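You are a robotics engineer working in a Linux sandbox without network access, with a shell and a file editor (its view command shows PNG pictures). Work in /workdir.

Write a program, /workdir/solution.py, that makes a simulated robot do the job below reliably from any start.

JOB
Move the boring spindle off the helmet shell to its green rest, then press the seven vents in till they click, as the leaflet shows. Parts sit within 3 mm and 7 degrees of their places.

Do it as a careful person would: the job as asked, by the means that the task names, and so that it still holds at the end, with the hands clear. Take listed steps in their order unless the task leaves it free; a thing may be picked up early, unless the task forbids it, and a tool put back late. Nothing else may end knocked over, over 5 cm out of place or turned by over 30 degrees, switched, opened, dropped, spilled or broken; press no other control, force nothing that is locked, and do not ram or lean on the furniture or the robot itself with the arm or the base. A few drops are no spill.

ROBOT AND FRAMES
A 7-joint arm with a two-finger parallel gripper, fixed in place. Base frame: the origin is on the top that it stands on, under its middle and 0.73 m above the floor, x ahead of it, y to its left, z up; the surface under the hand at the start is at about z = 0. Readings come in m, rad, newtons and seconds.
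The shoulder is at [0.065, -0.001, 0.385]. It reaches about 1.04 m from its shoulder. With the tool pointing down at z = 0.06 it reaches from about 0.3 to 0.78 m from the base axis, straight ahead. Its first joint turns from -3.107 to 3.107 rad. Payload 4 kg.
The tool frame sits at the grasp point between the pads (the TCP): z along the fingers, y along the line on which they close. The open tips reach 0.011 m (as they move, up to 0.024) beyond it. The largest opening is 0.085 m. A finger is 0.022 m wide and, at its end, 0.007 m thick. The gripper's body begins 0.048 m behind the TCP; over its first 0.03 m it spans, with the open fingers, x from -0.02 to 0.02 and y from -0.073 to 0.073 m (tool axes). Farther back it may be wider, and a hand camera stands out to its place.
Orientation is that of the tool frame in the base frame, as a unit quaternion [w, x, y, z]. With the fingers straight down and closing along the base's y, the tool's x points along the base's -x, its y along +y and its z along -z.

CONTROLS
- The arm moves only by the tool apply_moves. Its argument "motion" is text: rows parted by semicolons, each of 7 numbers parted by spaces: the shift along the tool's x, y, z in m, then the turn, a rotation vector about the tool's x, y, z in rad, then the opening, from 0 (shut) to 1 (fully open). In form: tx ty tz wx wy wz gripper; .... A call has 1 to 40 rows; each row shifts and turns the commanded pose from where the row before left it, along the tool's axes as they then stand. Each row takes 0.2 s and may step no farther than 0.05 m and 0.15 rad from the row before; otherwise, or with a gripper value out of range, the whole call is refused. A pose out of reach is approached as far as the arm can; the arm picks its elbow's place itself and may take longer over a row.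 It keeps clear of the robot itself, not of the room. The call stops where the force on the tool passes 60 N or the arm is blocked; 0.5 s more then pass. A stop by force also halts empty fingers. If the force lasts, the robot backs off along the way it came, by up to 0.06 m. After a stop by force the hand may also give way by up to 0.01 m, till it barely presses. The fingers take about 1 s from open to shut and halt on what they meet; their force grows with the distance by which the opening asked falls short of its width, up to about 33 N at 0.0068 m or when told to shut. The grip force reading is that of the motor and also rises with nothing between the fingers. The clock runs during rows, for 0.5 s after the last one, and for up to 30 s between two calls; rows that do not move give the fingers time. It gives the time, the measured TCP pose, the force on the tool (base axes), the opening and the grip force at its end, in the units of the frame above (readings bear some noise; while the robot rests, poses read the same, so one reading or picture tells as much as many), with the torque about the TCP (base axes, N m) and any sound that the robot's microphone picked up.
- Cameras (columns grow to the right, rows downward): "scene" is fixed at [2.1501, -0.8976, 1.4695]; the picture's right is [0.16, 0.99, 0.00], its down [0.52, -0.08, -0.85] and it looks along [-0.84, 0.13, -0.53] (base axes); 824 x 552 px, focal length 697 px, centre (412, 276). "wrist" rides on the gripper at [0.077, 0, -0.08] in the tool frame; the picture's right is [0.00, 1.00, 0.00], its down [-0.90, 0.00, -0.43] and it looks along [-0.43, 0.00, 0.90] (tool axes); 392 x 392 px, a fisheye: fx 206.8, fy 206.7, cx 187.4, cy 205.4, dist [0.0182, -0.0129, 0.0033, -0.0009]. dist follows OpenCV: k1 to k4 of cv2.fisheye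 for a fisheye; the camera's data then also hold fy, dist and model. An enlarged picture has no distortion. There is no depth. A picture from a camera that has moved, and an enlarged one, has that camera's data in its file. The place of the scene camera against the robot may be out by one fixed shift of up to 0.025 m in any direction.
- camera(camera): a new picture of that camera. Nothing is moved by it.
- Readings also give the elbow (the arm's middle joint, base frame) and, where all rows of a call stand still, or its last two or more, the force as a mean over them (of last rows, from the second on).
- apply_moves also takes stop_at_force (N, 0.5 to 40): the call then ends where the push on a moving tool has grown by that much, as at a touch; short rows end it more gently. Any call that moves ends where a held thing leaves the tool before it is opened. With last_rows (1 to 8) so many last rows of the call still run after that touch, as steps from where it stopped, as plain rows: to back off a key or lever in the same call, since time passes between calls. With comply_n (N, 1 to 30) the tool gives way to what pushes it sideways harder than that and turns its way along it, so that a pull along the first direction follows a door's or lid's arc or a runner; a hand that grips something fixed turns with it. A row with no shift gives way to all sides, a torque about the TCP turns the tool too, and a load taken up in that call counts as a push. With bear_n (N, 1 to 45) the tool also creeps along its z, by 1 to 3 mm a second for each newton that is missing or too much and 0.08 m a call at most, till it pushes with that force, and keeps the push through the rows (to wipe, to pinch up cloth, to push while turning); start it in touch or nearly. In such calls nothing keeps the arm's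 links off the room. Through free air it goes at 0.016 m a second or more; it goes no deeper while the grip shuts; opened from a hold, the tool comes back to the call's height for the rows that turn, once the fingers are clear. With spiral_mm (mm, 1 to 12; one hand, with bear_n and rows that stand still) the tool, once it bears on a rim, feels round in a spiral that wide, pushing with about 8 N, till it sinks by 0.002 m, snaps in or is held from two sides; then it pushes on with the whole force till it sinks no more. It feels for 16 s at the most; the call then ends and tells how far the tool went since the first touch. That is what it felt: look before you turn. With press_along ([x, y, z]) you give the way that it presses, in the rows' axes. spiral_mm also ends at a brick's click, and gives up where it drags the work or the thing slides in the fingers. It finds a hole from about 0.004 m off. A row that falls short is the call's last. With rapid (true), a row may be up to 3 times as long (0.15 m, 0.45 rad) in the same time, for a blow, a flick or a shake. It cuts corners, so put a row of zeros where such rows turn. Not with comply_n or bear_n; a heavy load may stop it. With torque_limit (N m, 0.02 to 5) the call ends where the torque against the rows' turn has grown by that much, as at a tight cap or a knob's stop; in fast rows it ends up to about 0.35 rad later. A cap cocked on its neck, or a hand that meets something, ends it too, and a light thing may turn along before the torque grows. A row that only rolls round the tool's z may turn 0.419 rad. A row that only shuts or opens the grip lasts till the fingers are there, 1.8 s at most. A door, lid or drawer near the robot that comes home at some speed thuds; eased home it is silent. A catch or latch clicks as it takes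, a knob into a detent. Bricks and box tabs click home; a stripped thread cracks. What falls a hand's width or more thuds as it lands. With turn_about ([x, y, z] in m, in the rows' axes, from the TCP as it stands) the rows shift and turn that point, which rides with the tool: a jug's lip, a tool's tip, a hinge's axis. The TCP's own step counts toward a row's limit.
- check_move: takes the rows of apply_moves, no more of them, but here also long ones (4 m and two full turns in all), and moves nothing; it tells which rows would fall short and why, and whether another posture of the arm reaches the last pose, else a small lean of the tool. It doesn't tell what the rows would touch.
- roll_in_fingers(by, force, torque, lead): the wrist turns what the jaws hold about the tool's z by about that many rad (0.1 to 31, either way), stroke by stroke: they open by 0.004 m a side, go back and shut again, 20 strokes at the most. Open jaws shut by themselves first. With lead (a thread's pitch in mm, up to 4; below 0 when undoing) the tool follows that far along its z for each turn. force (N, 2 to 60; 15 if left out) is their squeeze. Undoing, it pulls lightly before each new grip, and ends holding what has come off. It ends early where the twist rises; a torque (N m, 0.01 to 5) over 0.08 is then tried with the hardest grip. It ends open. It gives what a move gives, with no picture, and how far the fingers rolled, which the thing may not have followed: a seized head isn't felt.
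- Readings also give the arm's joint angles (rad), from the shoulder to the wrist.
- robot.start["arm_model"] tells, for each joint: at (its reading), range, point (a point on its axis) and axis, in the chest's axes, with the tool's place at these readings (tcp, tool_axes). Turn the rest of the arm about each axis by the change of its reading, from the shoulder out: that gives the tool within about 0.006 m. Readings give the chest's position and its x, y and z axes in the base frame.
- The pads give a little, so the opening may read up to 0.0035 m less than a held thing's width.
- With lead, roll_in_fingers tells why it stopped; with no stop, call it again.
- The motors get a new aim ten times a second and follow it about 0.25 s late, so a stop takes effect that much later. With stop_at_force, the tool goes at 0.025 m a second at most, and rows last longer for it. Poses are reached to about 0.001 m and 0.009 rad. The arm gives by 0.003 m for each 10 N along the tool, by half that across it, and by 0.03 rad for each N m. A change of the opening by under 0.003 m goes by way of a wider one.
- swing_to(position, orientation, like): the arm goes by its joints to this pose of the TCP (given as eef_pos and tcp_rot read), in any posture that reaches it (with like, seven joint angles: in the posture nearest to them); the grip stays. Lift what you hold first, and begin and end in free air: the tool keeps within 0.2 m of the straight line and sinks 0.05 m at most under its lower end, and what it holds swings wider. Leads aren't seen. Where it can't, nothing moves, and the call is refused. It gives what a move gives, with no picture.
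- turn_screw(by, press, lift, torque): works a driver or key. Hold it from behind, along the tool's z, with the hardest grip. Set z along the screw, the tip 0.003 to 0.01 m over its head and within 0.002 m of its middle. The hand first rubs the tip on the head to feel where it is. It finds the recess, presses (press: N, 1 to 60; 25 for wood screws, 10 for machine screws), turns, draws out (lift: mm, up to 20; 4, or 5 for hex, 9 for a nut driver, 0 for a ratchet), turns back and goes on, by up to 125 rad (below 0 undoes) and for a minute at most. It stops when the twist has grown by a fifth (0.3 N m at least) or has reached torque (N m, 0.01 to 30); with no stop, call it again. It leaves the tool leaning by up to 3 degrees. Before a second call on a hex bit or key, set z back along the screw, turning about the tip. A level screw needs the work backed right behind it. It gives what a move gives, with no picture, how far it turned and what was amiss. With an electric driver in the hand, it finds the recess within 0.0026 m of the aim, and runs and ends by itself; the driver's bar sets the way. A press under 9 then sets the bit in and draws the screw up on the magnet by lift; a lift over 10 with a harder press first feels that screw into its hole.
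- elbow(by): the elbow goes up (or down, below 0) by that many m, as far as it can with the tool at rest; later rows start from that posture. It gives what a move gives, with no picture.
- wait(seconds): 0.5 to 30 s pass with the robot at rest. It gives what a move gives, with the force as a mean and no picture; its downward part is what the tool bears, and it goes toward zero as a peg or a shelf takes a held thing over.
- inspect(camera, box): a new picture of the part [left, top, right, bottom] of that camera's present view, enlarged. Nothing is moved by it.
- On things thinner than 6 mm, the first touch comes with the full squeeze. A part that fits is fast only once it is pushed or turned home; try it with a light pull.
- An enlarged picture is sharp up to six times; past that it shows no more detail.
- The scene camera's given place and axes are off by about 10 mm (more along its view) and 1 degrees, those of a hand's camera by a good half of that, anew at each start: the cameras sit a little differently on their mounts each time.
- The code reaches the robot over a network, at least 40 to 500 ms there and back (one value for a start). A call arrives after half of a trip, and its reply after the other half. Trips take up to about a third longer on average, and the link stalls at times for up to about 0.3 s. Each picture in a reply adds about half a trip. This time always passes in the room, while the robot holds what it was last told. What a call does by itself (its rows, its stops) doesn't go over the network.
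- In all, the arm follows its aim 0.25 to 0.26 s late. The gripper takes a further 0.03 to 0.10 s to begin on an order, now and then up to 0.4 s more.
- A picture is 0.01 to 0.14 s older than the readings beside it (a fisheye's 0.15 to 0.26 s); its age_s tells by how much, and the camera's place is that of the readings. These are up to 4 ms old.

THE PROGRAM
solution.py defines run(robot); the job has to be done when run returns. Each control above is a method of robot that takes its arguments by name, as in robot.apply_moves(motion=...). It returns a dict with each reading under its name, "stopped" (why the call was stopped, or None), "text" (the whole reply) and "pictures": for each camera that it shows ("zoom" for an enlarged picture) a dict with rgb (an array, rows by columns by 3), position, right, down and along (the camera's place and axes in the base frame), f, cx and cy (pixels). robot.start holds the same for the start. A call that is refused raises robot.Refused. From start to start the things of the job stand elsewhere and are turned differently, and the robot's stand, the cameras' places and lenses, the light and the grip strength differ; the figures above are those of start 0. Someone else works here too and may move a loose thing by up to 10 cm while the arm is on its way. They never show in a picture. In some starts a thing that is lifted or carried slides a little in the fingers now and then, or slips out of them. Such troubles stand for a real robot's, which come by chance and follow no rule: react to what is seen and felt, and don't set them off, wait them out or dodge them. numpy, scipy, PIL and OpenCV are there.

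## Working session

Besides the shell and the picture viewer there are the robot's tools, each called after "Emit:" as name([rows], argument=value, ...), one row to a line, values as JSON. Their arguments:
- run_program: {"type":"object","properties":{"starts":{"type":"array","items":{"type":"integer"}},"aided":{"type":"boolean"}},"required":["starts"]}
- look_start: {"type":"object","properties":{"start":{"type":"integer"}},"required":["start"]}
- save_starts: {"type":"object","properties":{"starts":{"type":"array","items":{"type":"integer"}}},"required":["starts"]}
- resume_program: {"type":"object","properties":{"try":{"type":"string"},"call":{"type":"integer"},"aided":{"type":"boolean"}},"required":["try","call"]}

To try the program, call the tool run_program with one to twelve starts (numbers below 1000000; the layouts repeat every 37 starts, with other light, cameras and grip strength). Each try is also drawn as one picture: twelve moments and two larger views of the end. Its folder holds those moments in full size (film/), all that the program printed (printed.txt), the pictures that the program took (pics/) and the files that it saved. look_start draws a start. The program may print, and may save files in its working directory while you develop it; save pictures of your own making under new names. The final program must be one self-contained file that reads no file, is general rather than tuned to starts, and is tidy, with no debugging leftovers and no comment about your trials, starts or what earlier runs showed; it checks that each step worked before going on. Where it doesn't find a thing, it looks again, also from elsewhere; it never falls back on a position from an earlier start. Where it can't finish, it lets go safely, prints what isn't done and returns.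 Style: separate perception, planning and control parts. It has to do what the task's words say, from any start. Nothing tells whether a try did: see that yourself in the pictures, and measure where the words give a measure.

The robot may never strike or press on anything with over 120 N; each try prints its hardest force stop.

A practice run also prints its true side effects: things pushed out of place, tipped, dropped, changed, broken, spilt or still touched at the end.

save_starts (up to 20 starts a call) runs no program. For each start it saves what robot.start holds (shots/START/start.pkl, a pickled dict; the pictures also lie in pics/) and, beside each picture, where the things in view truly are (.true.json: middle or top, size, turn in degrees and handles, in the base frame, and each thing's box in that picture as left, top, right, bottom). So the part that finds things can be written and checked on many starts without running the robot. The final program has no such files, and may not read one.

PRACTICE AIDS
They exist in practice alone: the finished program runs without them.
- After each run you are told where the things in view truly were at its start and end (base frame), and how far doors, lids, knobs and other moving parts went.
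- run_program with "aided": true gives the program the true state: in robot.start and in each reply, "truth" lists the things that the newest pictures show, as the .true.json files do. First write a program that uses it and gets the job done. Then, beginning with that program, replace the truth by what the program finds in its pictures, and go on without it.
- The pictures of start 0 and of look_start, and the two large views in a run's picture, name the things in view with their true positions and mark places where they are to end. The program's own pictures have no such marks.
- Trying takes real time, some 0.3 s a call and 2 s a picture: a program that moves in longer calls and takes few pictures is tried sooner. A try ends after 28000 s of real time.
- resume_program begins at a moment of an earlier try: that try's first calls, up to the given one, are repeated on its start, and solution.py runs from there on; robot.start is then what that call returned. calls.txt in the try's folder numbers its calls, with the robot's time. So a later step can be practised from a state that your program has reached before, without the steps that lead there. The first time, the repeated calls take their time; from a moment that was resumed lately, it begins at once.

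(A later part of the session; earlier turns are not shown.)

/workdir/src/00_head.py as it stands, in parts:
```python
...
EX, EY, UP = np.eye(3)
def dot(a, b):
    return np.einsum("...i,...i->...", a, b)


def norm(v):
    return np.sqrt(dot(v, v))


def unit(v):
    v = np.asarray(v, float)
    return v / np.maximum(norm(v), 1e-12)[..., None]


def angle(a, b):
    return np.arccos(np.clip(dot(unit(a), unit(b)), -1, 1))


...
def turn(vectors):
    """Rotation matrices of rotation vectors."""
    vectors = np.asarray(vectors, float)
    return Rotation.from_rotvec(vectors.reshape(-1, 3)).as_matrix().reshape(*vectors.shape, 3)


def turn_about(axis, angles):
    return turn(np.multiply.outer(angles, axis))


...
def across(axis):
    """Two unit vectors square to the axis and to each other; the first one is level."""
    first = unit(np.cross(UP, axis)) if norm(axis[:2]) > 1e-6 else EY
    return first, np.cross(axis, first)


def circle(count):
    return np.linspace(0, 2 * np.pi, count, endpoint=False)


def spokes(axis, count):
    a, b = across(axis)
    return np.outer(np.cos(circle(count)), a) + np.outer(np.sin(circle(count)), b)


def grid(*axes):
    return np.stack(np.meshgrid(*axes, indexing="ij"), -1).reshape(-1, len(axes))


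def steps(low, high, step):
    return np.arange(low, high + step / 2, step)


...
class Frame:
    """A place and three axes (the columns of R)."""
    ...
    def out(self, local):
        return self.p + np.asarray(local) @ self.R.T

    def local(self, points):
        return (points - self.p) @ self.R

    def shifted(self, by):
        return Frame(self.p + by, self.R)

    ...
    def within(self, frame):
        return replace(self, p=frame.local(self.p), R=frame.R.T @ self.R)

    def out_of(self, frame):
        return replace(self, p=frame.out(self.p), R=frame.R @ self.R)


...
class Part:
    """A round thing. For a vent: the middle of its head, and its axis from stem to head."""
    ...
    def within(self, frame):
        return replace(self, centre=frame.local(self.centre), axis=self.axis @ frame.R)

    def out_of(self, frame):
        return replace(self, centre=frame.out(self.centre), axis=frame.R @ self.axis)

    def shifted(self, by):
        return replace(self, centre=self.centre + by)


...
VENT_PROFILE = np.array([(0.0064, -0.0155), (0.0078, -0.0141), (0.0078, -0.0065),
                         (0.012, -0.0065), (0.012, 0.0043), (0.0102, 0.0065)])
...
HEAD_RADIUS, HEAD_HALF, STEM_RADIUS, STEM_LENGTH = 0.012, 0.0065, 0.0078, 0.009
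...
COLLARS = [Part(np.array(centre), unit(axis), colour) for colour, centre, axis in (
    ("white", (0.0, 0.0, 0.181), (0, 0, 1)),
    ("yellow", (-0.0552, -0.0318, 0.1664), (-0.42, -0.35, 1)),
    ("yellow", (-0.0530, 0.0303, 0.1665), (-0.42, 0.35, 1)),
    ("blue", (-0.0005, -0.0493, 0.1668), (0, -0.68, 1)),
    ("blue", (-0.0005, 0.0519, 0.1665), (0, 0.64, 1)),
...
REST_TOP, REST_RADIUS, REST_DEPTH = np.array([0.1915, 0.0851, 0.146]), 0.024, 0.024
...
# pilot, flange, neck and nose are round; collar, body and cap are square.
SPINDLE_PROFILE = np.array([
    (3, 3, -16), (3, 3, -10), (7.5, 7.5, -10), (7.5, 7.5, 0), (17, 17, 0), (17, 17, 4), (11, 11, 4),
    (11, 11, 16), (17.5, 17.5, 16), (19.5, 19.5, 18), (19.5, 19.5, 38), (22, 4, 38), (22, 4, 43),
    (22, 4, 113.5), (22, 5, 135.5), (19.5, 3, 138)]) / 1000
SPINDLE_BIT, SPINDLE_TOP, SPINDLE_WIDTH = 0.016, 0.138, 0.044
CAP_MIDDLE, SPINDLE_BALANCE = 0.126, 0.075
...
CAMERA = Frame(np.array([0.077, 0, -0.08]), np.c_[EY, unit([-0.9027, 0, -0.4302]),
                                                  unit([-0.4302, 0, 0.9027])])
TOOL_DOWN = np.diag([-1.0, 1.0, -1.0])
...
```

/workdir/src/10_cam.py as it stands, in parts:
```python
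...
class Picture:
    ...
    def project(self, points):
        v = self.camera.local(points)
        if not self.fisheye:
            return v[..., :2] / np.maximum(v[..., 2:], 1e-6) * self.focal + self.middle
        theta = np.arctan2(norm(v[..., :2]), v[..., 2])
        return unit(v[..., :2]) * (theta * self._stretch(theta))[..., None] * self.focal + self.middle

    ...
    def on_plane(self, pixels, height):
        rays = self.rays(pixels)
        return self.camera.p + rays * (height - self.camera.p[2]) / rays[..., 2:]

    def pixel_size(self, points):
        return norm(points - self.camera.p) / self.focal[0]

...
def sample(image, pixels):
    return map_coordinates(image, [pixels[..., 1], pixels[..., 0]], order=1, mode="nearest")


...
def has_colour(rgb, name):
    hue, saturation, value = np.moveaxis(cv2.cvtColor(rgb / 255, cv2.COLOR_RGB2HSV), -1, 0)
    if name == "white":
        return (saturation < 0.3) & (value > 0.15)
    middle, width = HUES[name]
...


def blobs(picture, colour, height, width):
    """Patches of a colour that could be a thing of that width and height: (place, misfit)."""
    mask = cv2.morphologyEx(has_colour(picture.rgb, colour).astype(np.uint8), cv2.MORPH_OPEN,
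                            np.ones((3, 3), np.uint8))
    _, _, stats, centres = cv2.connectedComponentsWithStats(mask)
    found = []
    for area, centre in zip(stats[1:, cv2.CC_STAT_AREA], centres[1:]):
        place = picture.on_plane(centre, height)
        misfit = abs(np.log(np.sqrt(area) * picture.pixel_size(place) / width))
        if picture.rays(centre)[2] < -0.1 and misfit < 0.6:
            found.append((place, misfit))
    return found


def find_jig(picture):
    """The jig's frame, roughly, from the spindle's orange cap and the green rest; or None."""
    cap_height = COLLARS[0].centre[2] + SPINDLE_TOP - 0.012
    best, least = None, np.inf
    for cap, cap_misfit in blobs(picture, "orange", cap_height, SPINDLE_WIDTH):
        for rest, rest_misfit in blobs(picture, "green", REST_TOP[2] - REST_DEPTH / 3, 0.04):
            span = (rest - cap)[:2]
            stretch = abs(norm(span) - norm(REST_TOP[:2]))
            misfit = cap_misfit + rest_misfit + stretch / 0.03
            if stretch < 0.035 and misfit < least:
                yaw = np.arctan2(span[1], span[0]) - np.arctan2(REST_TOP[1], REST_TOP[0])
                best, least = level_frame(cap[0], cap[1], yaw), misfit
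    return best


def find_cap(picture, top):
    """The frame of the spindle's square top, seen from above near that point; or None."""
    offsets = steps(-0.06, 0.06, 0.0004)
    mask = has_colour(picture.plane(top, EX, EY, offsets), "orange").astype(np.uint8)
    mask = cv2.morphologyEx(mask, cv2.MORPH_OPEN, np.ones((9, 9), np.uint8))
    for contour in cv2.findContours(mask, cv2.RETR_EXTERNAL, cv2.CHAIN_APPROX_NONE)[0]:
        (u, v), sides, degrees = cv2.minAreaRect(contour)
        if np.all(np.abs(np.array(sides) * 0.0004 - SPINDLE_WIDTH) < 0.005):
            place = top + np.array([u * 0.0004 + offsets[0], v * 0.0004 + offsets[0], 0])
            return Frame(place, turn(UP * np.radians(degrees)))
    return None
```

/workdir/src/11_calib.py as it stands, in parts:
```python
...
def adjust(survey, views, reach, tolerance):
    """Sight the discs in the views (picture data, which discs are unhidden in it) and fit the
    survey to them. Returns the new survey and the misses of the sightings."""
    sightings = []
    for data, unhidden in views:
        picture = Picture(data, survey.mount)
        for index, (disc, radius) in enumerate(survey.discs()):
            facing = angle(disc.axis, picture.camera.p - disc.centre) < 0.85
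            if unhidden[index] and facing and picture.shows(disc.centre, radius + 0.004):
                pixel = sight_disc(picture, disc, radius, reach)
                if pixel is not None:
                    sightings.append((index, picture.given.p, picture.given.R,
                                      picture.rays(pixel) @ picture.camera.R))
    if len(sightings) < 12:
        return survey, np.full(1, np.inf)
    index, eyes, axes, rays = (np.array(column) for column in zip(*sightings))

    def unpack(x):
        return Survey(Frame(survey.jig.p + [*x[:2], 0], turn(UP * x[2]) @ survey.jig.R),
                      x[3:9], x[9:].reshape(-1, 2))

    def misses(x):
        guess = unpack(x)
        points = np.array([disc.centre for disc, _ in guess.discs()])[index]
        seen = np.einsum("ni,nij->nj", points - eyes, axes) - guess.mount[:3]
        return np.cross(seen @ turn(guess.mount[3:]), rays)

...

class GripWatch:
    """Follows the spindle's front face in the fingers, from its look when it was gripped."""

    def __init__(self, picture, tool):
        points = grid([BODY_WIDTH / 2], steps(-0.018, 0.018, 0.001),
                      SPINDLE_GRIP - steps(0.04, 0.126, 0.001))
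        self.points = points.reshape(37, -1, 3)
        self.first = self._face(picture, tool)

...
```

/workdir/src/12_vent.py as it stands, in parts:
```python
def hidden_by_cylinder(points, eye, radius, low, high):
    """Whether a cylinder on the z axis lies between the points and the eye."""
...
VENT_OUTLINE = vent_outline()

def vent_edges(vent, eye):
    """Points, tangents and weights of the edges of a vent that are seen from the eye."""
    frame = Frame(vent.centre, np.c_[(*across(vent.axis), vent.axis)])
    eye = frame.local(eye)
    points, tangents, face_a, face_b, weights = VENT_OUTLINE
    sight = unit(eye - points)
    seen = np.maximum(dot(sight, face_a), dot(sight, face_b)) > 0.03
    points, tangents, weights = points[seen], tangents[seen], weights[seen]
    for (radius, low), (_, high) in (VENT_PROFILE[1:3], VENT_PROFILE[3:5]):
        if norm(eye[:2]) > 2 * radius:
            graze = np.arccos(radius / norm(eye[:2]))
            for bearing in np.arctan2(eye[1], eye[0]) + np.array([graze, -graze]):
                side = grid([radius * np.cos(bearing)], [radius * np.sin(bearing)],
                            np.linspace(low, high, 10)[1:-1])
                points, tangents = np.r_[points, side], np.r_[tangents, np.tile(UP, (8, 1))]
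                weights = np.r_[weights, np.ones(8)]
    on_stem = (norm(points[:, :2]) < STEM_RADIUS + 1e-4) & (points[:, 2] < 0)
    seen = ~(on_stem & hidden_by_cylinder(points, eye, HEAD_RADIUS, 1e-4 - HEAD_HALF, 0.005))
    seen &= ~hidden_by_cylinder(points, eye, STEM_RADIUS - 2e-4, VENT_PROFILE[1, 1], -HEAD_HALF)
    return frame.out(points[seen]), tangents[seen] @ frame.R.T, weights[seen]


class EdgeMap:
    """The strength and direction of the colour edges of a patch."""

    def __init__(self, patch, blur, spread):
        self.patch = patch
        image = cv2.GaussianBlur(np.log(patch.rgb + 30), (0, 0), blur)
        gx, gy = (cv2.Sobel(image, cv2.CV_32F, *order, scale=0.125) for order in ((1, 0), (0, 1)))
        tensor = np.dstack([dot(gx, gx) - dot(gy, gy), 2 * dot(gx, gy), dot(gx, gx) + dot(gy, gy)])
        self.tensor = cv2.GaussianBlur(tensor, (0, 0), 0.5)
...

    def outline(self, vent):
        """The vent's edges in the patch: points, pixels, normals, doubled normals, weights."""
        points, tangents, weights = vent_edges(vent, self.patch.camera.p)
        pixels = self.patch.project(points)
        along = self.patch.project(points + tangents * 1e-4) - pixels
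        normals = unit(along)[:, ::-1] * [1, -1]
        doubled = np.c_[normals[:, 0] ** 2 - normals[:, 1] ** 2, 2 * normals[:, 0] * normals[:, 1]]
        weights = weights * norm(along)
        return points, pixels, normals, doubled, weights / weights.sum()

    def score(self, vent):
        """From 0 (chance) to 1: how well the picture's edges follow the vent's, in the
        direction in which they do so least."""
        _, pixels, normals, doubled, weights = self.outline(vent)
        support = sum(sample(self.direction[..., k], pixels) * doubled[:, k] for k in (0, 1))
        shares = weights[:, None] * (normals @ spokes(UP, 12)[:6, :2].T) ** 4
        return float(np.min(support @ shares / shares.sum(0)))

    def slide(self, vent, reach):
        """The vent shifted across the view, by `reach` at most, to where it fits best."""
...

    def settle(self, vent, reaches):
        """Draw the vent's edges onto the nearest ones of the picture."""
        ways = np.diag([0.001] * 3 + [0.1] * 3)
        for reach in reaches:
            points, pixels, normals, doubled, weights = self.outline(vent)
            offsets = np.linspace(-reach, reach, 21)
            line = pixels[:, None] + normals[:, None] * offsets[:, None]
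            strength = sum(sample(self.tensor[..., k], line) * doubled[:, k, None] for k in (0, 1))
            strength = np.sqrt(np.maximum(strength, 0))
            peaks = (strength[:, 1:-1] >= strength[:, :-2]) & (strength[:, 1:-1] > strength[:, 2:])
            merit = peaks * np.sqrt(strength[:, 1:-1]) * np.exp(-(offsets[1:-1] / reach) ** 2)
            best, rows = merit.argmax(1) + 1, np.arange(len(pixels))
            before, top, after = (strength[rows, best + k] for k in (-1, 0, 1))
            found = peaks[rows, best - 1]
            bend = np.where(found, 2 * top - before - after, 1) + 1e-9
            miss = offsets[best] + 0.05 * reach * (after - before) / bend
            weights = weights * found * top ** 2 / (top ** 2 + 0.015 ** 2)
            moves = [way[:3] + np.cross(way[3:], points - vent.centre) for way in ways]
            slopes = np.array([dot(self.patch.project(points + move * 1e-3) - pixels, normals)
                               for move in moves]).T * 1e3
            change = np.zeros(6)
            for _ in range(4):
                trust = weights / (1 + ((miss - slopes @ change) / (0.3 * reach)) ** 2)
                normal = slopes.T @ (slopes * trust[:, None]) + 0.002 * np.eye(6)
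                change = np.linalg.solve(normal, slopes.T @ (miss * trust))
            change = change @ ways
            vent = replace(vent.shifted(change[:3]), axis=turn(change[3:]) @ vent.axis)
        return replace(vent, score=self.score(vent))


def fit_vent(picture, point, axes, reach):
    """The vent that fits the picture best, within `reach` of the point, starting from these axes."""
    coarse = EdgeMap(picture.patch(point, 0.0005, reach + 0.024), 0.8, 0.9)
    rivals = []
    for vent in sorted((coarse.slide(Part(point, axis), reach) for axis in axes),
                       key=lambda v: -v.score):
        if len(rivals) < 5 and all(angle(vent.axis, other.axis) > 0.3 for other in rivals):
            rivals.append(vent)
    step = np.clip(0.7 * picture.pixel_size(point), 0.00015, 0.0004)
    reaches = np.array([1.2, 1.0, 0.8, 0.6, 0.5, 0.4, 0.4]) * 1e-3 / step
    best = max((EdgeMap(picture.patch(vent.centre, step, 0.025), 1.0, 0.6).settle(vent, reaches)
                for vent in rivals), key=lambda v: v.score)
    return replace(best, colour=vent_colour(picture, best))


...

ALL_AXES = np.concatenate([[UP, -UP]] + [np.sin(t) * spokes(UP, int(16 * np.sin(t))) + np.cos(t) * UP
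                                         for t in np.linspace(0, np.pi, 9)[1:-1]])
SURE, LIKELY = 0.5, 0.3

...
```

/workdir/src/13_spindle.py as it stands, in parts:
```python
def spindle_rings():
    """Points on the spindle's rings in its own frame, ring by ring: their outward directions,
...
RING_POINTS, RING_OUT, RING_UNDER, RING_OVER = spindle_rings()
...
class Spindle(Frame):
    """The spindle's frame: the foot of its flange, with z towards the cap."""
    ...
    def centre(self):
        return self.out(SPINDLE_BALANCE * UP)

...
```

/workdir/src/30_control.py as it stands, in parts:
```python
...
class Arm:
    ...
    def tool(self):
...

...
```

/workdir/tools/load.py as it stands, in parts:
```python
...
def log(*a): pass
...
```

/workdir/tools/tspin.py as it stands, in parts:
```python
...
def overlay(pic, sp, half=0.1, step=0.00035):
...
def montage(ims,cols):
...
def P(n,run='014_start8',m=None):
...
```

View /workdir/view/a.png

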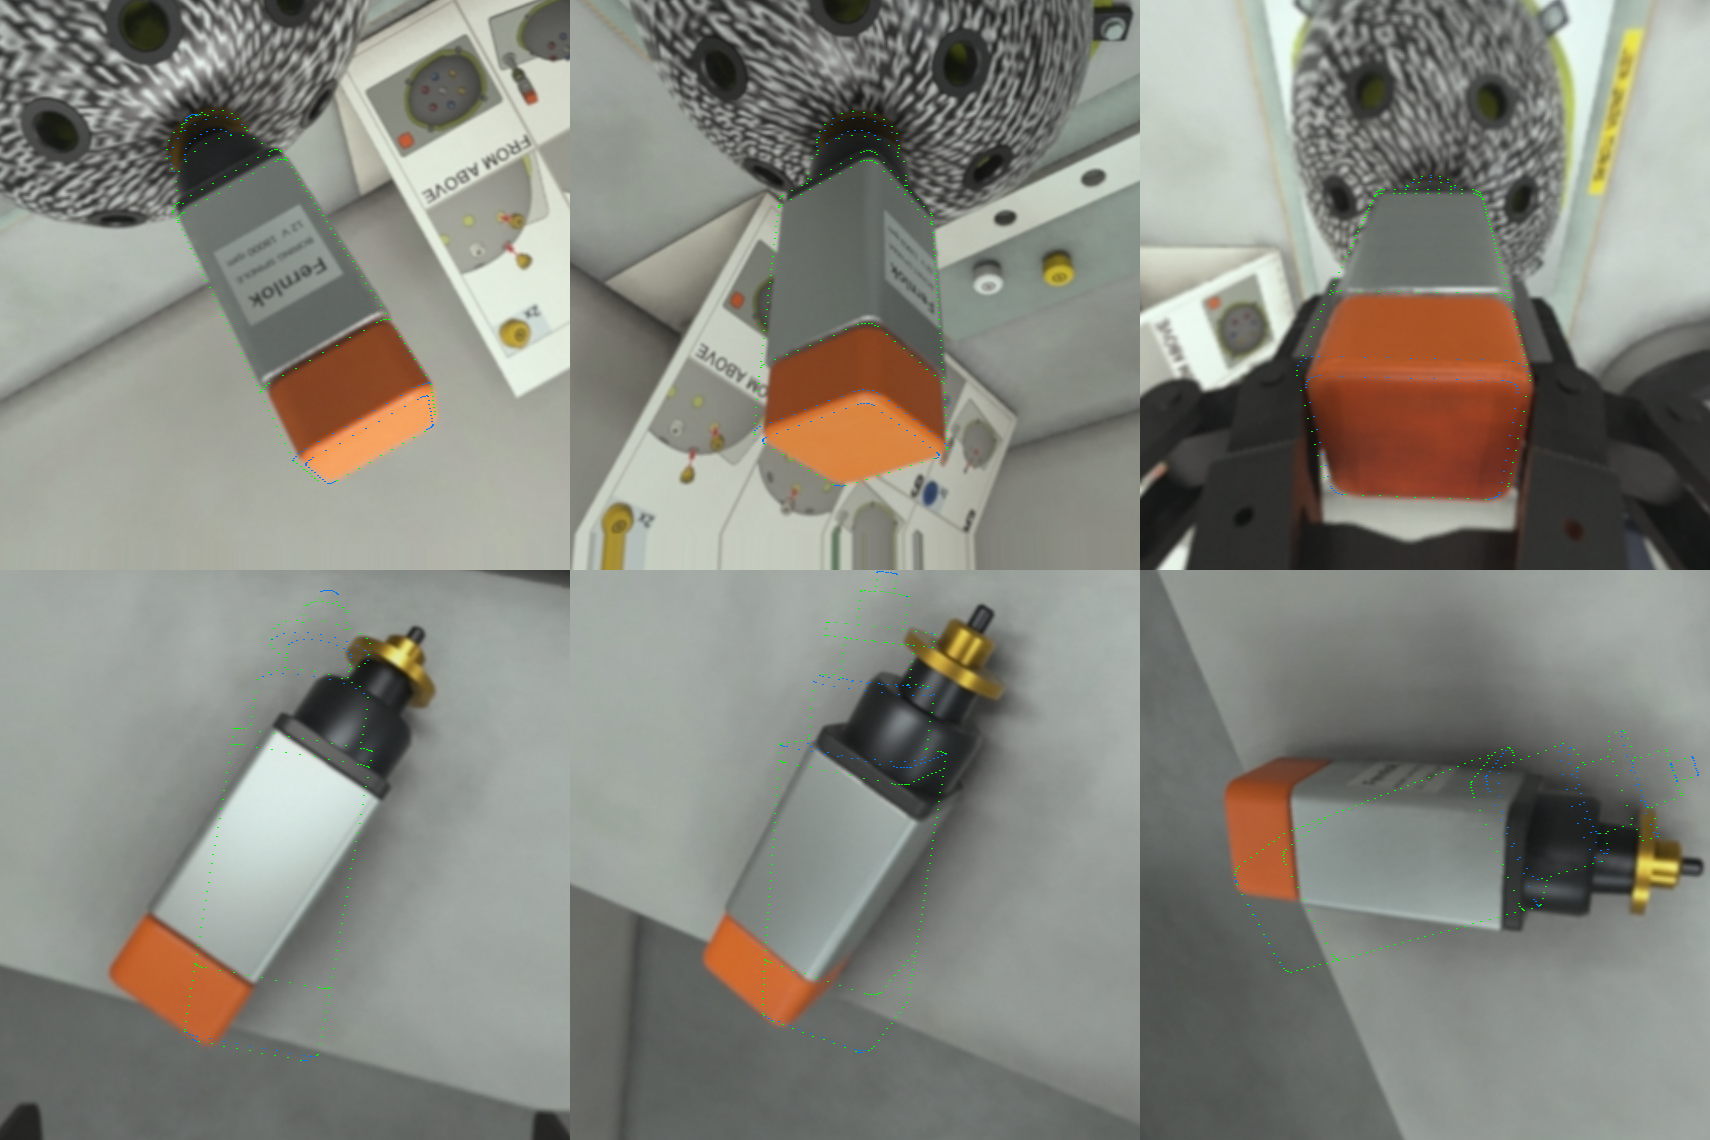

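```bash
cd /workdir && python - <<'E'
p='src/12_vent.py'; s=open(p).read()
old=s[s.index("def vent_edges"):s.index("class EdgeMap")]
new='''class Vent(Part):
    def moved(self, change):
        return replace(self.shifted(change[:3]), axis=turn(change[3:]) @ self.axis)

    def edges(self, eye):
        """Points, tangents and weights of the edges that are seen from the eye."""
        frame = Frame(self.centre, axes_along(self.axis))
        eye = frame.local(eye)
        points, tangents, face_a, face_b, weights = VENT_OUTLINE
        sight = unit(eye - points)
        seen = np.maximum(dot(sight, face_a), dot(sight, face_b)) > 0.03
        points, tangents, weights = points[seen], tangents[seen], weights[seen]
        for (radius, low), (_, high) in (VENT_PROFILE[1:3], VENT_PROFILE[3:5]):
            if norm(eye[:2]) > 2 * radius:
                graze = np.arccos(radius / norm(eye[:2]))
                for bearing in np.arctan2(eye[1], eye[0]) + np.array([graze, -graze]):
                    side = grid([radius * np.cos(bearing)], [radius * np.sin(bearing)],
                                np.linspace(low, high, 10)[1:-1])
                    points, tangents = np.r_[points, side], np.r_[tangents, np.tile(UP, (8, 1))]
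                    weights = np.r_[weights, np.ones(8)]
        on_stem = (norm(points[:, :2]) < STEM_RADIUS + 1e-4) & (points[:, 2] < 0)
        seen = ~(on_stem & hidden_by_cylinder(points, eye, HEAD_RADIUS, 1e-4 - HEAD_HALF, 0.005))
        seen &= ~hidden_by_cylinder(points, eye, STEM_RADIUS - 2e-4, VENT_PROFILE[1, 1], -HEAD_HALF)
        return frame.out(points[seen]), tangents[seen] @ frame.R.T, weights[seen]


'''
s=s.replace(old,new)
s=s.replace('''    def outline(self, vent):
        """The vent's edges in the patch: points, pixels, normals, doubled normals, weights."""
        points, tangents, weights = vent_edges(vent, self.patch.camera.p)''','''    def outline(self, thing):
        """A thing's edges in the patch: points, pixels, normals, doubled normals, weights."""
        points, tangents, weights = thing.edges(self.patch.camera.p)''')
s=s.replace('''    def score(self, vent):
        """From 0 (chance) to 1: how well the picture's edges follow the vent's, in the
        direction in which they do so least."""
        _, pixels, normals, doubled, weights = self.outline(vent)''','''    def score(self, thing):
        """From 0 (chance) to 1: how well the picture's edges follow the thing's, in the
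        direction in which they do so least."""
        _, pixels, normals, doubled, weights = self.outline(thing)''')
old=s[s.index("    def settle(self"):s.index("def fit_vent")]
new='''    def pull(self, thing, reach, ways):
        """For each point on a thing's edges: how far off the nearest edge of the picture is
        (in pixels), how clear that is, and how far each way of moving the thing takes it there."""
        points, pixels, normals, doubled, weights = self.outline(thing)
        offsets = np.linspace(-reach, reach, 21)
        line = pixels[:, None] + normals[:, None] * offsets[:, None]
        strength = sum(sample(self.tensor[..., k], line) * doubled[:, k, None] for k in (0, 1))
        strength = np.sqrt(np.maximum(strength, 0))
        peaks = (strength[:, 1:-1] >= strength[:, :-2]) & (strength[:, 1:-1] > strength[:, 2:])
        merit = peaks * np.sqrt(strength[:, 1:-1]) * np.exp(-(offsets[1:-1] / reach) ** 2)
        best, rows = merit.argmax(1) + 1, np.arange(len(pixels))
        before, top, after = (strength[rows, best + k] for k in (-1, 0, 1))
        found = peaks[rows, best - 1]
        bend = np.where(found, 2 * top - before - after, 1) + 1e-9
        moves = [way[:3] + np.cross(way[3:], points - thing.centre) for way in ways]
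        slopes = [dot(self.patch.project(points + move * 1e-3) - pixels, normals) * 1e3
                  for move in moves]
        return (offsets[best] + 0.05 * reach * (after - before) / bend,
                weights * found * top ** 2 / (top ** 2 + 0.015 ** 2), np.transpose(slopes))


def settle(maps, thing, reaches, ways):
    """Draw a thing's edges onto the nearest ones of the edge maps. `ways` are the small shifts
    and turns that it may make, `reaches` how many pixels to look, round by round."""
    for reach in reaches:
        pulls = [edges.pull(thing, reach, ways) for edges in maps]
        miss, weights, slopes = map(np.concatenate, zip(*pulls))
        change = np.zeros(len(ways))
        for _ in range(4):
            trust = weights / (1 + ((miss - slopes @ change) / (0.3 * reach)) ** 2)
            normal = slopes.T @ (slopes * trust[:, None]) + 0.002 * np.eye(len(ways))
            change = np.linalg.solve(normal, slopes.T @ (miss * trust))
        thing = thing.moved(change @ ways)
    return replace(thing, score=np.mean([edges.score(thing) for edges in maps]))


def best_of(things):
    return max(things, key=lambda thing: thing.score)


'''
s=s.replace(old,new)
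s=s.replace("coarse.slide(Part(point, axis), reach)","coarse.slide(Vent(point, axis), reach)")
s=s.replace('''    best = max((EdgeMap(picture.patch(vent.centre, step, 0.025), 1.0, 0.6).settle(vent, reaches)
                for vent in rivals), key=lambda v: v.score)
''','''    best = best_of(settle([EdgeMap(picture.patch(vent.centre, step, 0.025), 1.0, 0.6)], vent,
                          reaches, np.diag([0.001] * 3 + [0.1] * 3)) for vent in rivals)
''')
old=s[s.index("ALL_AXES ="):s.index("SURE, LIKELY")]
s=s.replace(old,"ALL_AXES = directions(8)\n")
open(p,'w').write(s)
p='src/00_head.py'; s=open(p).read()
s=s.replace('''def circle(count):''','''def axes_along(axis):
    return np.c_[(*across(axis), axis)]


def circle(count):''')
s=s.replace('''def grid(*axes):''','''def directions(count):
    """Directions all round, pi / count apart."""
    rings = [np.sin(tilt) * spokes(UP, int(2 * count * np.sin(tilt))) + np.cos(tilt) * UP
             for tilt in np.linspace(0, np.pi, count + 1)[1:-1]]
    return np.concatenate([[UP, -UP]] + rings)


def grid(*axes):''')
open(p,'w').write(s)
p='src/11_calib.py'; s=open(p).read()
s=s[:s.index("class GripWatch")].rstrip()+"\n"
open(p,'w').write(s)
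p='src/10_cam.py'; s=open(p).read()
old=s[s.index("def blobs("):s.index("def find_jig")]
new='''def blobs(picture, colour):
    """The patches of a colour: a picture of their numbers, their widths and their middles."""
    mask = cv2.morphologyEx(has_colour(picture.rgb, colour).astype(np.uint8), cv2.MORPH_OPEN,
                            np.ones((3, 3), np.uint8))
    _, numbers, stats, middles = cv2.connectedComponentsWithStats(mask)
    return numbers - 1, np.sqrt(stats[1:, cv2.CC_STAT_AREA]), middles[1:]


def sightings(picture, colour, width, low, high):
    """Where there may be a thing of that colour and width, between two heights: (place, misfit)."""
    found = []
    for pixels, middle in zip(*blobs(picture, colour)[1:]):
        ray = picture.rays(middle)
        height = picture.camera.p[2] + ray[2] * picture.focal[0] * width / pixels
        place = picture.on_plane(middle, np.clip(height, low, high))
        misfit = abs(np.log(pixels * picture.pixel_size(place) / width))
        if ray[2] < -0.1 and misfit < 0.6:
            found.append((place, misfit))
    return found


'''
s=s.replace(old,new)
s=s.replace('''    cap_height = COLLARS[0].centre[2] + SPINDLE_TOP - 0.012
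''','''    cap_height, rest_height = COLLARS[0].centre[2] + CAP_MIDDLE, REST_TOP[2] - REST_DEPTH / 3
''')
s=s.replace('blobs(picture, "orange", cap_height, SPINDLE_WIDTH)','sightings(picture, "orange", SPINDLE_WIDTH, cap_height, cap_height)')
s=s.replace('blobs(picture, "green", REST_TOP[2] - REST_DEPTH / 3, 0.04)','sightings(picture, "green", 0.04, rest_height, rest_height)')
s=s[:s.index("def find_cap")].rstrip()+"\n\n\n"
open(p,'w').write(s)
p='src/11_calib.py'; s=open(p).read()
s=s.replace("sightings = []","seen = []").replace("sightings.append(","seen.append(").replace("len(sightings)","len(seen)").replace("zip(*sightings)","zip(*seen)").replace("        seen = np.einsum(","        ahead = np.einsum(").replace("np.cross(seen @","np.cross(ahead @")
s=s.replace('''                    seen.append((index, picture.given.p, picture.given.R,
                                      picture.rays''','''                    seen.append((index, picture.given.p, picture.given.R,
                                 picture.rays''')
open(p,'w').write(s)
E
cat >> src/13_spindle.py <<'E'


COMPASS = spokes(UP, 16)[:, :2]
SPINDLE_TURNS = np.concatenate([axes_along(axis) @ turn_about(UP, circle(6) / 4)
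                                for axis in directions(12)])


def cap_extents(patch, cap, R):
    """How far the cap would reach in the patch towards each point of the compass."""
    eye = (patch.camera.p - cap) @ R
    points = RING_POINTS[-3:].reshape(-1, 3) - CAP_MIDDLE * UP
    sight = eye[..., None, :] - points
    seen = np.maximum(*(dot(sight, faces[-3:].reshape(-1, 3)) for faces in (RING_UNDER, RING_OVER))) > 0
    return (patch.project(cap + seen[..., None] * points @ np.swapaxes(R, -1, -2)) @ COMPASS.T).max(-2)


def meeting_point(eyes, rays):
    """The point nearest to all the rays."""
    flatten = np.eye(3) - rays[:, :, None] * rays[:, None]
    return np.linalg.lstsq(flatten.sum(0), np.einsum("nij,nj->i", flatten, eyes), rcond=None)[0]


def spindle_maps(pictures, spindle):
    return [EdgeMap(picture.patch(spindle.centre, 0.0005, 0.11), 1.0, 0.8) for picture in pictures]


def fit_spindle(views):
    """The spindle in any posture, from two or more views (picture, rough place of the cap).
    The cap's outlines give the candidates, and the edges of the whole choose among them."""
    patches, extents, rays = [], [], []
    for picture, place in views:
        patch = picture.patch(place, 0.0006, 0.07)
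        numbers, widths, middles = blobs(patch, "orange")
        if not len(widths):
            return Spindle(place, np.eye(3))
        patches.append(patch)
        extents.append((np.argwhere(numbers == widths.argmax())[:, ::-1] @ COMPASS.T).max(0) + 0.5)
        rays.append(patch.rays(middles[widths.argmax()]))
    cap = meeting_point(np.array([patch.camera.p for patch in patches]), np.array(rays))

    def misses(cap, R):
        return np.stack([cap_extents(patch, cap, R) for patch in patches], -2) - extents

    unshifted = misses(cap, SPINDLE_TURNS) @ (np.eye(16) - COMPASS @ COMPASS.T / 8)
    rivals = []
    for R in SPINDLE_TURNS[np.argsort(np.abs(unshifted).sum((1, 2)))[:60]]:
        if len(rivals) < 6 and all(angle(R[:, 2], other.R[:, 2]) > 0.4 for other in rivals):
            x = least_squares(lambda x: misses(cap + x[:3], turn(x[3:]) @ R).ravel(), np.zeros(6),
                              loss="soft_l1", x_scale=[0.001] * 3 + [0.05] * 3, max_nfev=20).x
            turned = turn(x[3:]) @ R
            rivals.append(Spindle(cap + x[:3] - CAP_MIDDLE * turned[:, 2], turned))
    pictures = [picture for picture, _ in views]
    return best_of(settle(spindle_maps(pictures, rival), rival, [12, 9, 6, 4, 3, 2, 2],
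                          np.diag([0.001] * 3 + [0.02] * 3)) for rival in rivals)
E
cat > /tmp/t1.py <<'E'
exec(open('tools/tspin.py').read())
def view(n):
    pic=P(n); s=sightings(pic,'orange',0.041,0.02,0.32); print(n,[(a,round(b,2)) for a,b in s]); return pic,min(s,key=lambda t:t[1])[0]
ims=[]
for ns in ((27,31),(84,88),(93,97),(101,104),(84,88,93,97,101,104)):
    t=time.time(); vs=[view(n) for n in ns]; sp=fit_spindle(vs); print(sp.out(0.061*UP),sp.R[:,2],sp.R[2],sp.score,time.time()-t)
    if len(ns)==2: ims+=[overlay(v[0],sp,0.09,0.0004) for v in vs]
montage(ims,4)
E
python /tmp/t1.py
```

```text
27 [(array([0.4511, 0.0098, 0.3043]), np.float64(0.0))]
31 [(array([ 0.4553, -0.0114,  0.3164]), np.float64(0.0))]
[0.4518 0.0095 0.2406] [0.0016 0.0075 1.    ] [-0.0041  0.0064  1.    ] 0.5484762340255764 2.3816771507263184
84 [(array([ 0.2323, -0.3493,  0.02  ]), np.float64(0.1))]
88 [(array([ 0.2219, -0.352 ,  0.02  ]), np.float64(0.2))]
[ 0.2899 -0.3199  0.0051] [-0.8758 -0.4079  0.258 ] [0.9513 0.1689 0.258 ] 0.3002160750284867 2.0618536472320557
93 [(array([ 0.2399, -0.3467,  0.0234]), np.float64(0.0))]
97 [(array([ 0.2307, -0.3505,  0.024 ]), np.float64(0.0))]
[ 0.2974 -0.3188  0.0216] [-0.9068 -0.4212  0.0184] [0.092  0.9956 0.0184] 0.5972685450235524 1.6646652221679688
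101 [(array([ 0.2427, -0.3572,  0.0346]), np.float64(0.0))]
104 [(array([ 0.2361, -0.3515,  0.02  ]), np.float64(0.14))]
[ 0.2969 -0.3202  0.0223] [-0.9053 -0.4233  0.0346] [0.0611 0.9975 0.0346] 0.5993323175482961 1.4975595474243164
84 [(array([ 0.2323, -0.3493,  0.02  ]), np.float64(0.1))]
88 [(array([ 0.2219, -0.352 ,  0.02  ]), np.float64(0.2))]
93 [(array([ 0.2399, -0.3467,  0.0234]), np.float64(0.0))]
97 [(array([ 0.2307, -0.3505,  0.024 ]), np.float64(0.0))]
101 [(array([ 0.2427, -0.3572,  0.0346]), np.float64(0.0))]
104 [(array([ 0.2361, -0.3515,  0.02  ]), np.float64(0.14))]
[ 0.2975 -0.3193  0.0208] [-0.9021 -0.4315  0.0093] [0.0312 0.9995 0.0093] 0.6190718928957483 5.697438955307007
```

View /workdir/view/a.png

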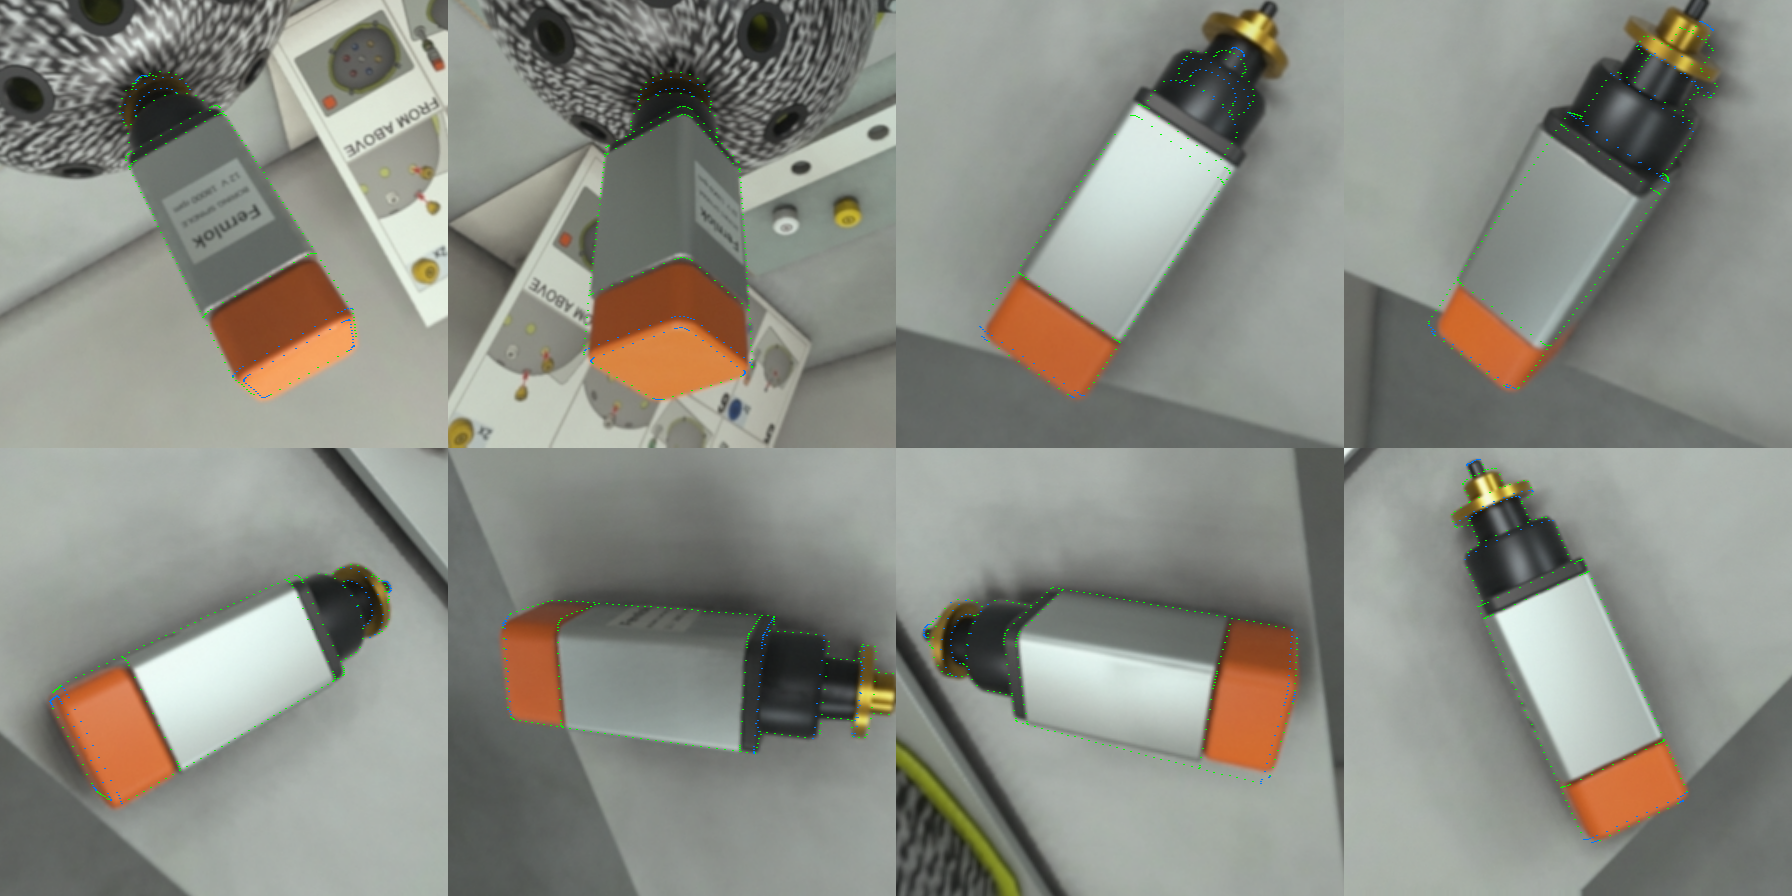

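```bash
cd /workdir && cat > /tmp/t2.py <<'E'
exec(open('tools/tspin.py').read())
def setdims(d):
    global SPINDLE_PROFILE,RING_POINTS,RING_OUT,RING_UNDER,RING_OVER,RING_LENGTHS
    bit,pil,pilh,fl,flh,neck,neckh,nose,ch,cw,cr,c0,c1,bw,br,b1,kw,kr,kc,top,tip=d
    SPINDLE_PROFILE=np.array([(bit,bit,tip),(bit,bit,pilh),(pil,pil,pilh),(pil,pil,0),(fl,fl,0),(fl,fl,flh),(neck,neck,flh),(neck,neck,neckh),(nose-ch,nose-ch,neckh),(nose,nose,neckh+ch),(nose,nose,c0),(cw,cr,c0),(bw,br,c1),(kw,kr,b1),(kw,kr,top-kc),(kw-kc,max(kr-kc,0.5),top)])/1000
    RING_POINTS,RING_OUT,RING_UNDER,RING_OVER=spindle_rings()
    RING_LENGTHS = norm(np.roll(RING_POINTS, 1, 1) - np.roll(RING_POINTS, -1, 1)) / 2
names='bit,pil,pilh,fl,flh,neck,neckh,nose,ch,cw,cr,c0,c1,bw,br,b1,kw,kr,kc,top,tip'.split(',')
d=np.array([3,7.5,-10,17,4,11,16,19.5,2,22,4,38,43,21.7,4,113.5,21.7,5,2.5,138,-16.])
ax=unit([-0.9021,-0.4315,0]); ly=Spindle(np.array([0.2975,-0.3193,0.022])-0.061*ax,np.c_[np.cross(UP,ax),UP,ax])
st=Spindle(np.array([0.4525,0.0095,0.181]),turn(UP*np.radians(-45)))
sets=[[ly,spindle_maps([P(n) for n in (84,88,93,97,101,104)],ly)],[st,spindle_maps([P(n) for n in (27,31,35,42)],st)]]
def sc():
    tot=0
    for sp,maps in sets:
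        for m in maps:
            _,px,_,db,w=m.outline(sp)
            s=sum(sample(m.tensor[...,k],px)*db[:,k] for k in (0,1))
            tot+=w@np.maximum(s,0)**0.25
    return tot
for it in range(4):
    setdims(d)
    for s in sets: s[0]=settle(s[1],s[0],[4,3,2,2],np.diag([0.001]*3+[0.02]*3)); print(s[0].p,s[0].out(0.061*UP),s[0].R[2],s[0].score)
    for k in range(len(d)):
        vals=[]
        for dv in (-0.8,-0.4,0,0.4,0.8):
            e=d.copy(); e[k]+=dv; setdims(e); vals.append(sc())
        a=np.polyfit([-0.8,-0.4,0,0.4,0.8],vals,2)
        d[k]+=np.clip(-a[1]/2/a[0],-0.6,0.6) if a[0]<0 else 0
    print(dict(zip(names,np.round(d,1).tolist())))
E
python /tmp/t2.py
```

```text
[ 0.3525 -0.2931  0.0206] [ 0.2974 -0.3192  0.0212] [0.0332 0.9994 0.0099] 0.6275309734400243
[0.4515 0.0091 0.1807] [0.452  0.0089 0.2417] [-0.0082 -0.0038  1.    ] 0.5554791582841782
{'bit': 2.7, 'pil': 6.9, 'pilh': -9.4, 'fl': 16.7, 'flh': 4.4, 'neck': 11.0, 'neckh': 16.2, 'nose': 19.5, 'ch': 1.4, 'cw': 21.4, 'cr': 4.6, 'c0': 37.4, 'c1': 42.7, 'bw': 21.9, 'br': 4.6, 'b1': 112.9, 'kw': 21.5, 'kr': 5.0, 'kc': 1.9, 'top': 138.4, 'tip': -16.0}
[ 0.3524 -0.2931  0.0209] [ 0.2972 -0.3192  0.0213] [0.0343 0.9994 0.0073] 0.6916002718122671
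[0.4518 0.0088 0.1802] [0.4521 0.0088 0.2412] [-0.004  -0.0035  1.    ] 0.5837834860542341
{'bit': 2.7, 'pil': 6.6, 'pilh': -8.8, 'fl': 16.6, 'flh': 4.3, 'neck': 11.0, 'neckh': 16.2, 'nose': 19.3, 'ch': 0.8, 'cw': 21.1, 'cr': 5.0, 'c0': 36.8, 'c1': 42.6, 'bw': 21.9, 'br': 5.0, 'b1': 112.9, 'kw': 21.4, 'kr': 5.6, 'kc': 1.3, 'top': 138.4, 'tip': -15.8}
[ 0.3523 -0.2931  0.0211] [ 0.2972 -0.3192  0.0215] [0.0344 0.9994 0.0079] 0.7050800220014901
[0.4518 0.009  0.1802] [0.4522 0.0088 0.2412] [-0.0063 -0.0021  1.    ] 0.6190241859738835
{'bit': 2.7, 'pil': 6.5, 'pilh': -8.3, 'fl': 16.5, 'flh': 4.2, 'neck': 11.0, 'neckh': 16.3, 'nose': 19.2, 'ch': 0.7, 'cw': 20.9, 'cr': 5.6, 'c0': 36.7, 'c1': 42.6, 'bw': 22.0, 'br': 5.0, 'b1': 112.9, 'kw': 21.3, 'kr': 6.1, 'kc': 0.8, 'top': 138.2, 'tip': -16.0}
[ 0.3523 -0.2931  0.0211] [ 0.2973 -0.3193  0.0215] [0.0327 0.9994 0.006 ] 0.7077138191886805
[0.4516 0.009  0.1803] [0.4521 0.0087 0.2413] [-0.0081 -0.0028  1.    ] 0.635165268010055
{'bit': 2.6, 'pil': 6.8, 'pilh': -8.3, 'fl': 16.5, 'flh': 4.2, 'neck': 10.9, 'neckh': 16.4, 'nose': 19.2, 'ch': 0.8, 'cw': 21.0, 'cr': 5.4, 'c0': 36.7, 'c1': 42.6, 'bw': 22.0, 'br': 5.0, 'b1': 112.9, 'kw': 21.3, 'kr': 6.6, 'kc': 0.9, 'top': 138.2, 'tip': -16.0}
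```

```bash
cd /workdir && python - <<'E'
p='src/00_head.py'; s=open(p).read()
old=s[s.index("SPINDLE_PROFILE = "):s.index("SPINDLE_BIT, SPINDLE_TOP")]
s=s.replace(old,'''SPINDLE_PROFILE = np.array([
    (2.8, 2.8, -16), (2.8, 2.8, -9), (7, 7, -9), (7, 7, 0), (16.6, 16.6, 0), (16.6, 16.6, 4.2),
    (11, 11, 4.2), (11, 11, 16.3), (18.5, 18.5, 16.3), (19.3, 19.3, 37), (21.2, 5, 37),
    (22, 5, 42.6), (21.8, 5, 112.9), (21.3, 6, 136.8), (20.3, 5, 138)]) / 1000
''')
open(p,'w').write(s)
p='src/13_spindle.py'; s=open(p).read()
old=s[s.index("def spindle_maps"):s.index("def fit_spindle")]
s=s.replace(old,'''FREE_WAYS = np.diag([0.001] * 3 + [0.02] * 3)


def settle_spindle(pictures, rivals, ways=FREE_WAYS):
    """The one of the rivals that fits the pictures best after settling."""
    maps = [EdgeMap(picture.patch(rivals[0].out(0.09 * UP), 0.0005, 0.13), 1.0, 0.8)
            for picture in pictures]
    return best_of(settle(maps, rival, [12, 9, 6, 4, 3, 2, 2], ways) for rival in rivals)


''')
old=s[s.index("    pictures = [picture for picture, _ in views]"):]
s=s.replace(old,'''    pictures = [picture for picture, _ in views]
    best = settle_spindle(pictures, rivals)
    cap = best.out(CAP_MIDDLE * UP)
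    swung = turn(0.2 * spokes(best.R[:, 2], 6)) @ best.R
    return settle_spindle(pictures, [best] + [Spindle(cap - CAP_MIDDLE * R[:, 2], R) for R in swung])


def spindle_in_hand(picture, tool, held):
    """How the spindle sits in the fingers (tool frame), having slid or swung from `held`."""
    x, z, swing = grid(steps(-0.03, 0.03, 0.003), steps(-0.009, 0.03, 0.003), steps(-0.8, 0.8, 0.08)).T
    swings = turn_about(EY, swing)
    places, turns = tool.out(swings @ held.p + np.c_[x, 0 * x, z]), tool.R @ swings @ held.R
    expected = held.out_of(tool)
    patch = picture.patch(expected.out(0.1 * UP), 0.001, 0.13)
    edges = EdgeMap(patch, 1.0, 2.0)
    points, _, _, doubled, weights = edges.outline(expected)
    pixels = patch.project(places[:, None] + expected.local(points) @ np.swapaxes(turns, 1, 2))
    merit = sum(sample(edges.direction[..., k], pixels) * doubled[:, k] for k in (0, 1)) @ weights
    numbers, widths, _ = blobs(patch, "orange")
    if len(widths):
        extents = (np.argwhere(numbers == widths.argmax())[:, ::-1] @ COMPASS.T).max(0) + 0.5
        caps = places + CAP_MIDDLE * turns[..., 2]
        merit -= 0.02 * np.minimum(np.abs(cap_extents(patch, caps, turns) - extents), 12).mean(1)
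    rivals = [expected]
    for k in np.argsort(-merit)[:40]:
        if len(rivals) < 7 and all(norm(places[k] - other.p) > 0.008 for other in rivals[1:]):
            rivals.append(Spindle(places[k], turns[k]))
    ways = FREE_WAYS * [1, 0.03, 1, 0.03, 1, 0.03] @ np.kron(np.eye(2), tool.R.T)
    return settle_spindle([picture], rivals, ways).within(tool)
''')
s=s.replace('''    eye = (patch.camera.p - cap) @ R
''','''    eye = np.einsum("...i,...ij->...j", patch.camera.p - cap, R)
''').replace('''    return (patch.project(cap + seen[..., None] * points @ np.swapaxes(R, -1, -2)) @ COMPASS.T).max(-2)''','''    points = cap[..., None, :] + seen[..., None] * points @ np.swapaxes(R, -1, -2)
    return (patch.project(points) @ COMPASS.T).max(-2)''')
open(p,'w').write(s)
E
cat >> tools/tspin.py <<'E'
def tool_of(pic):
    R=pic.given.R@CAMERA.R.T
    return Frame(pic.given.p-R@CAMERA.p,R)
def view(n,*a):
    pic=P(n,*a); s=sightings(pic,'orange',0.041,0.02,0.32); return pic,min(s,key=lambda t:t[1])[0]
E
cat > /tmp/t1.py <<'E'
exec(open('tools/tspin.py').read())
for ns in ((27,31),(84,88),(93,97),(101,104),(84,104),(88,93)):
    t=time.time(); vs=[view(n) for n in ns]; sp=fit_spindle(vs); print(ns,sp.out(0.061*UP),sp.R[:,2],sp.R[2],round(sp.score,2),round(time.time()-t,1))
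ims=[]
held=Spindle(np.array([0,0,0.11]),TOOL_DOWN.copy())
def hand(pic):
    t=time.time(); tool=tool_of(pic); h=spindle_in_hand(pic,tool,held); sp=h.out_of(tool)
    print(h.p*1000,np.degrees(np.arcsin(h.R[:2,2])),'centre',sp.out(0.061*UP),'tilt',np.degrees(angle(sp.R[:,2],UP)).round(1),round(h.score,2),round(time.time()-t,1))
    ims.append(overlay(pic,sp,0.12,0.00055))
for n in (42,48,67,71): hand(P(n))
m=np.array([-0.0037,0.0014,0.0082,-0.0015,-0.0093,-0.003])
for f in sorted(glob.glob('runs/011_start2/pics/*wrist.png'))[2:]:
    n=int(os.path.basename(f)[:3]); print(n,end=' '); hand(P(n,'011_start2',m))
montage(ims,4)
E
python /tmp/t1.py
```

```text
(27, 31) [0.452  0.0095 0.2407] [0.0022 0.0099 0.9999] [-0.0056  0.0085  0.9999] 0.66 3.1
(84, 88) [ 0.2979 -0.3202  0.0218] [-0.8969 -0.4422  0.0021] [-0.0921  0.9957  0.0021] 0.64 2.9
(93, 97) [ 0.2972 -0.3189  0.0219] [-0.9048 -0.4258  0.0077] [0.0559 0.9984 0.0077] 0.7 2.2
(101, 104) [ 0.297  -0.3201  0.0218] [-0.9027 -0.4301  0.0134] [0.0467 0.9988 0.0134] 0.71 2.6
(84, 104) [ 0.2977 -0.3198  0.0218] [-0.9011 -0.4336 -0.0005] [ 0.0704  0.9975 -0.0005] 0.69 2.4
(88, 93) [ 0.2973 -0.3191  0.0217] [-0.9035 -0.4285  0.0094] [ 0.9997 -0.0236  0.0094] 0.69 3.0
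[-61.7243   0.0297  86.3139] [31.8787 -0.0092] centre [0.4316 0.0293 0.2557] tilt 31.9 0.62 2.0
[ 0.6921  0.0514 99.8368] [-0.368   0.1145] centre [0.4526 0.0084 0.2422] tilt 0.4 0.52 1.7
[-26.8245  -0.3134 132.4842] [9.8518 0.3167] centre [ 0.3418 -0.2188  0.2773] tilt 9.5 0.64 1.9
[-57.7447  -0.0697 124.8086] [26.4006  0.1089] centre [ 0.3592 -0.236   0.1438] tilt 3.2 0.81 1.8
34 [ -0.1863  -0.1152 119.9772] [0.5323 0.1949] centre [0.3645 0.3278 0.2423] tilt 0.7 0.54 1.7
49 [-69.8623  -0.2132  98.4244] [34.5275  0.5084] centre [0.4253 0.345  0.253 ] tilt 34.5 0.47 1.4
54 [ 24.0242  -1.3275 121.2499] [-11.8798   0.8517] centre [0.5433 0.411  0.2806] tilt 11.9 0.72 1.1
58 [ 23.7962  -1.3261 121.1001] [-11.7192   0.8487] centre [0.5371 0.4122 0.2382] tilt 16.9 0.75 1.2
```

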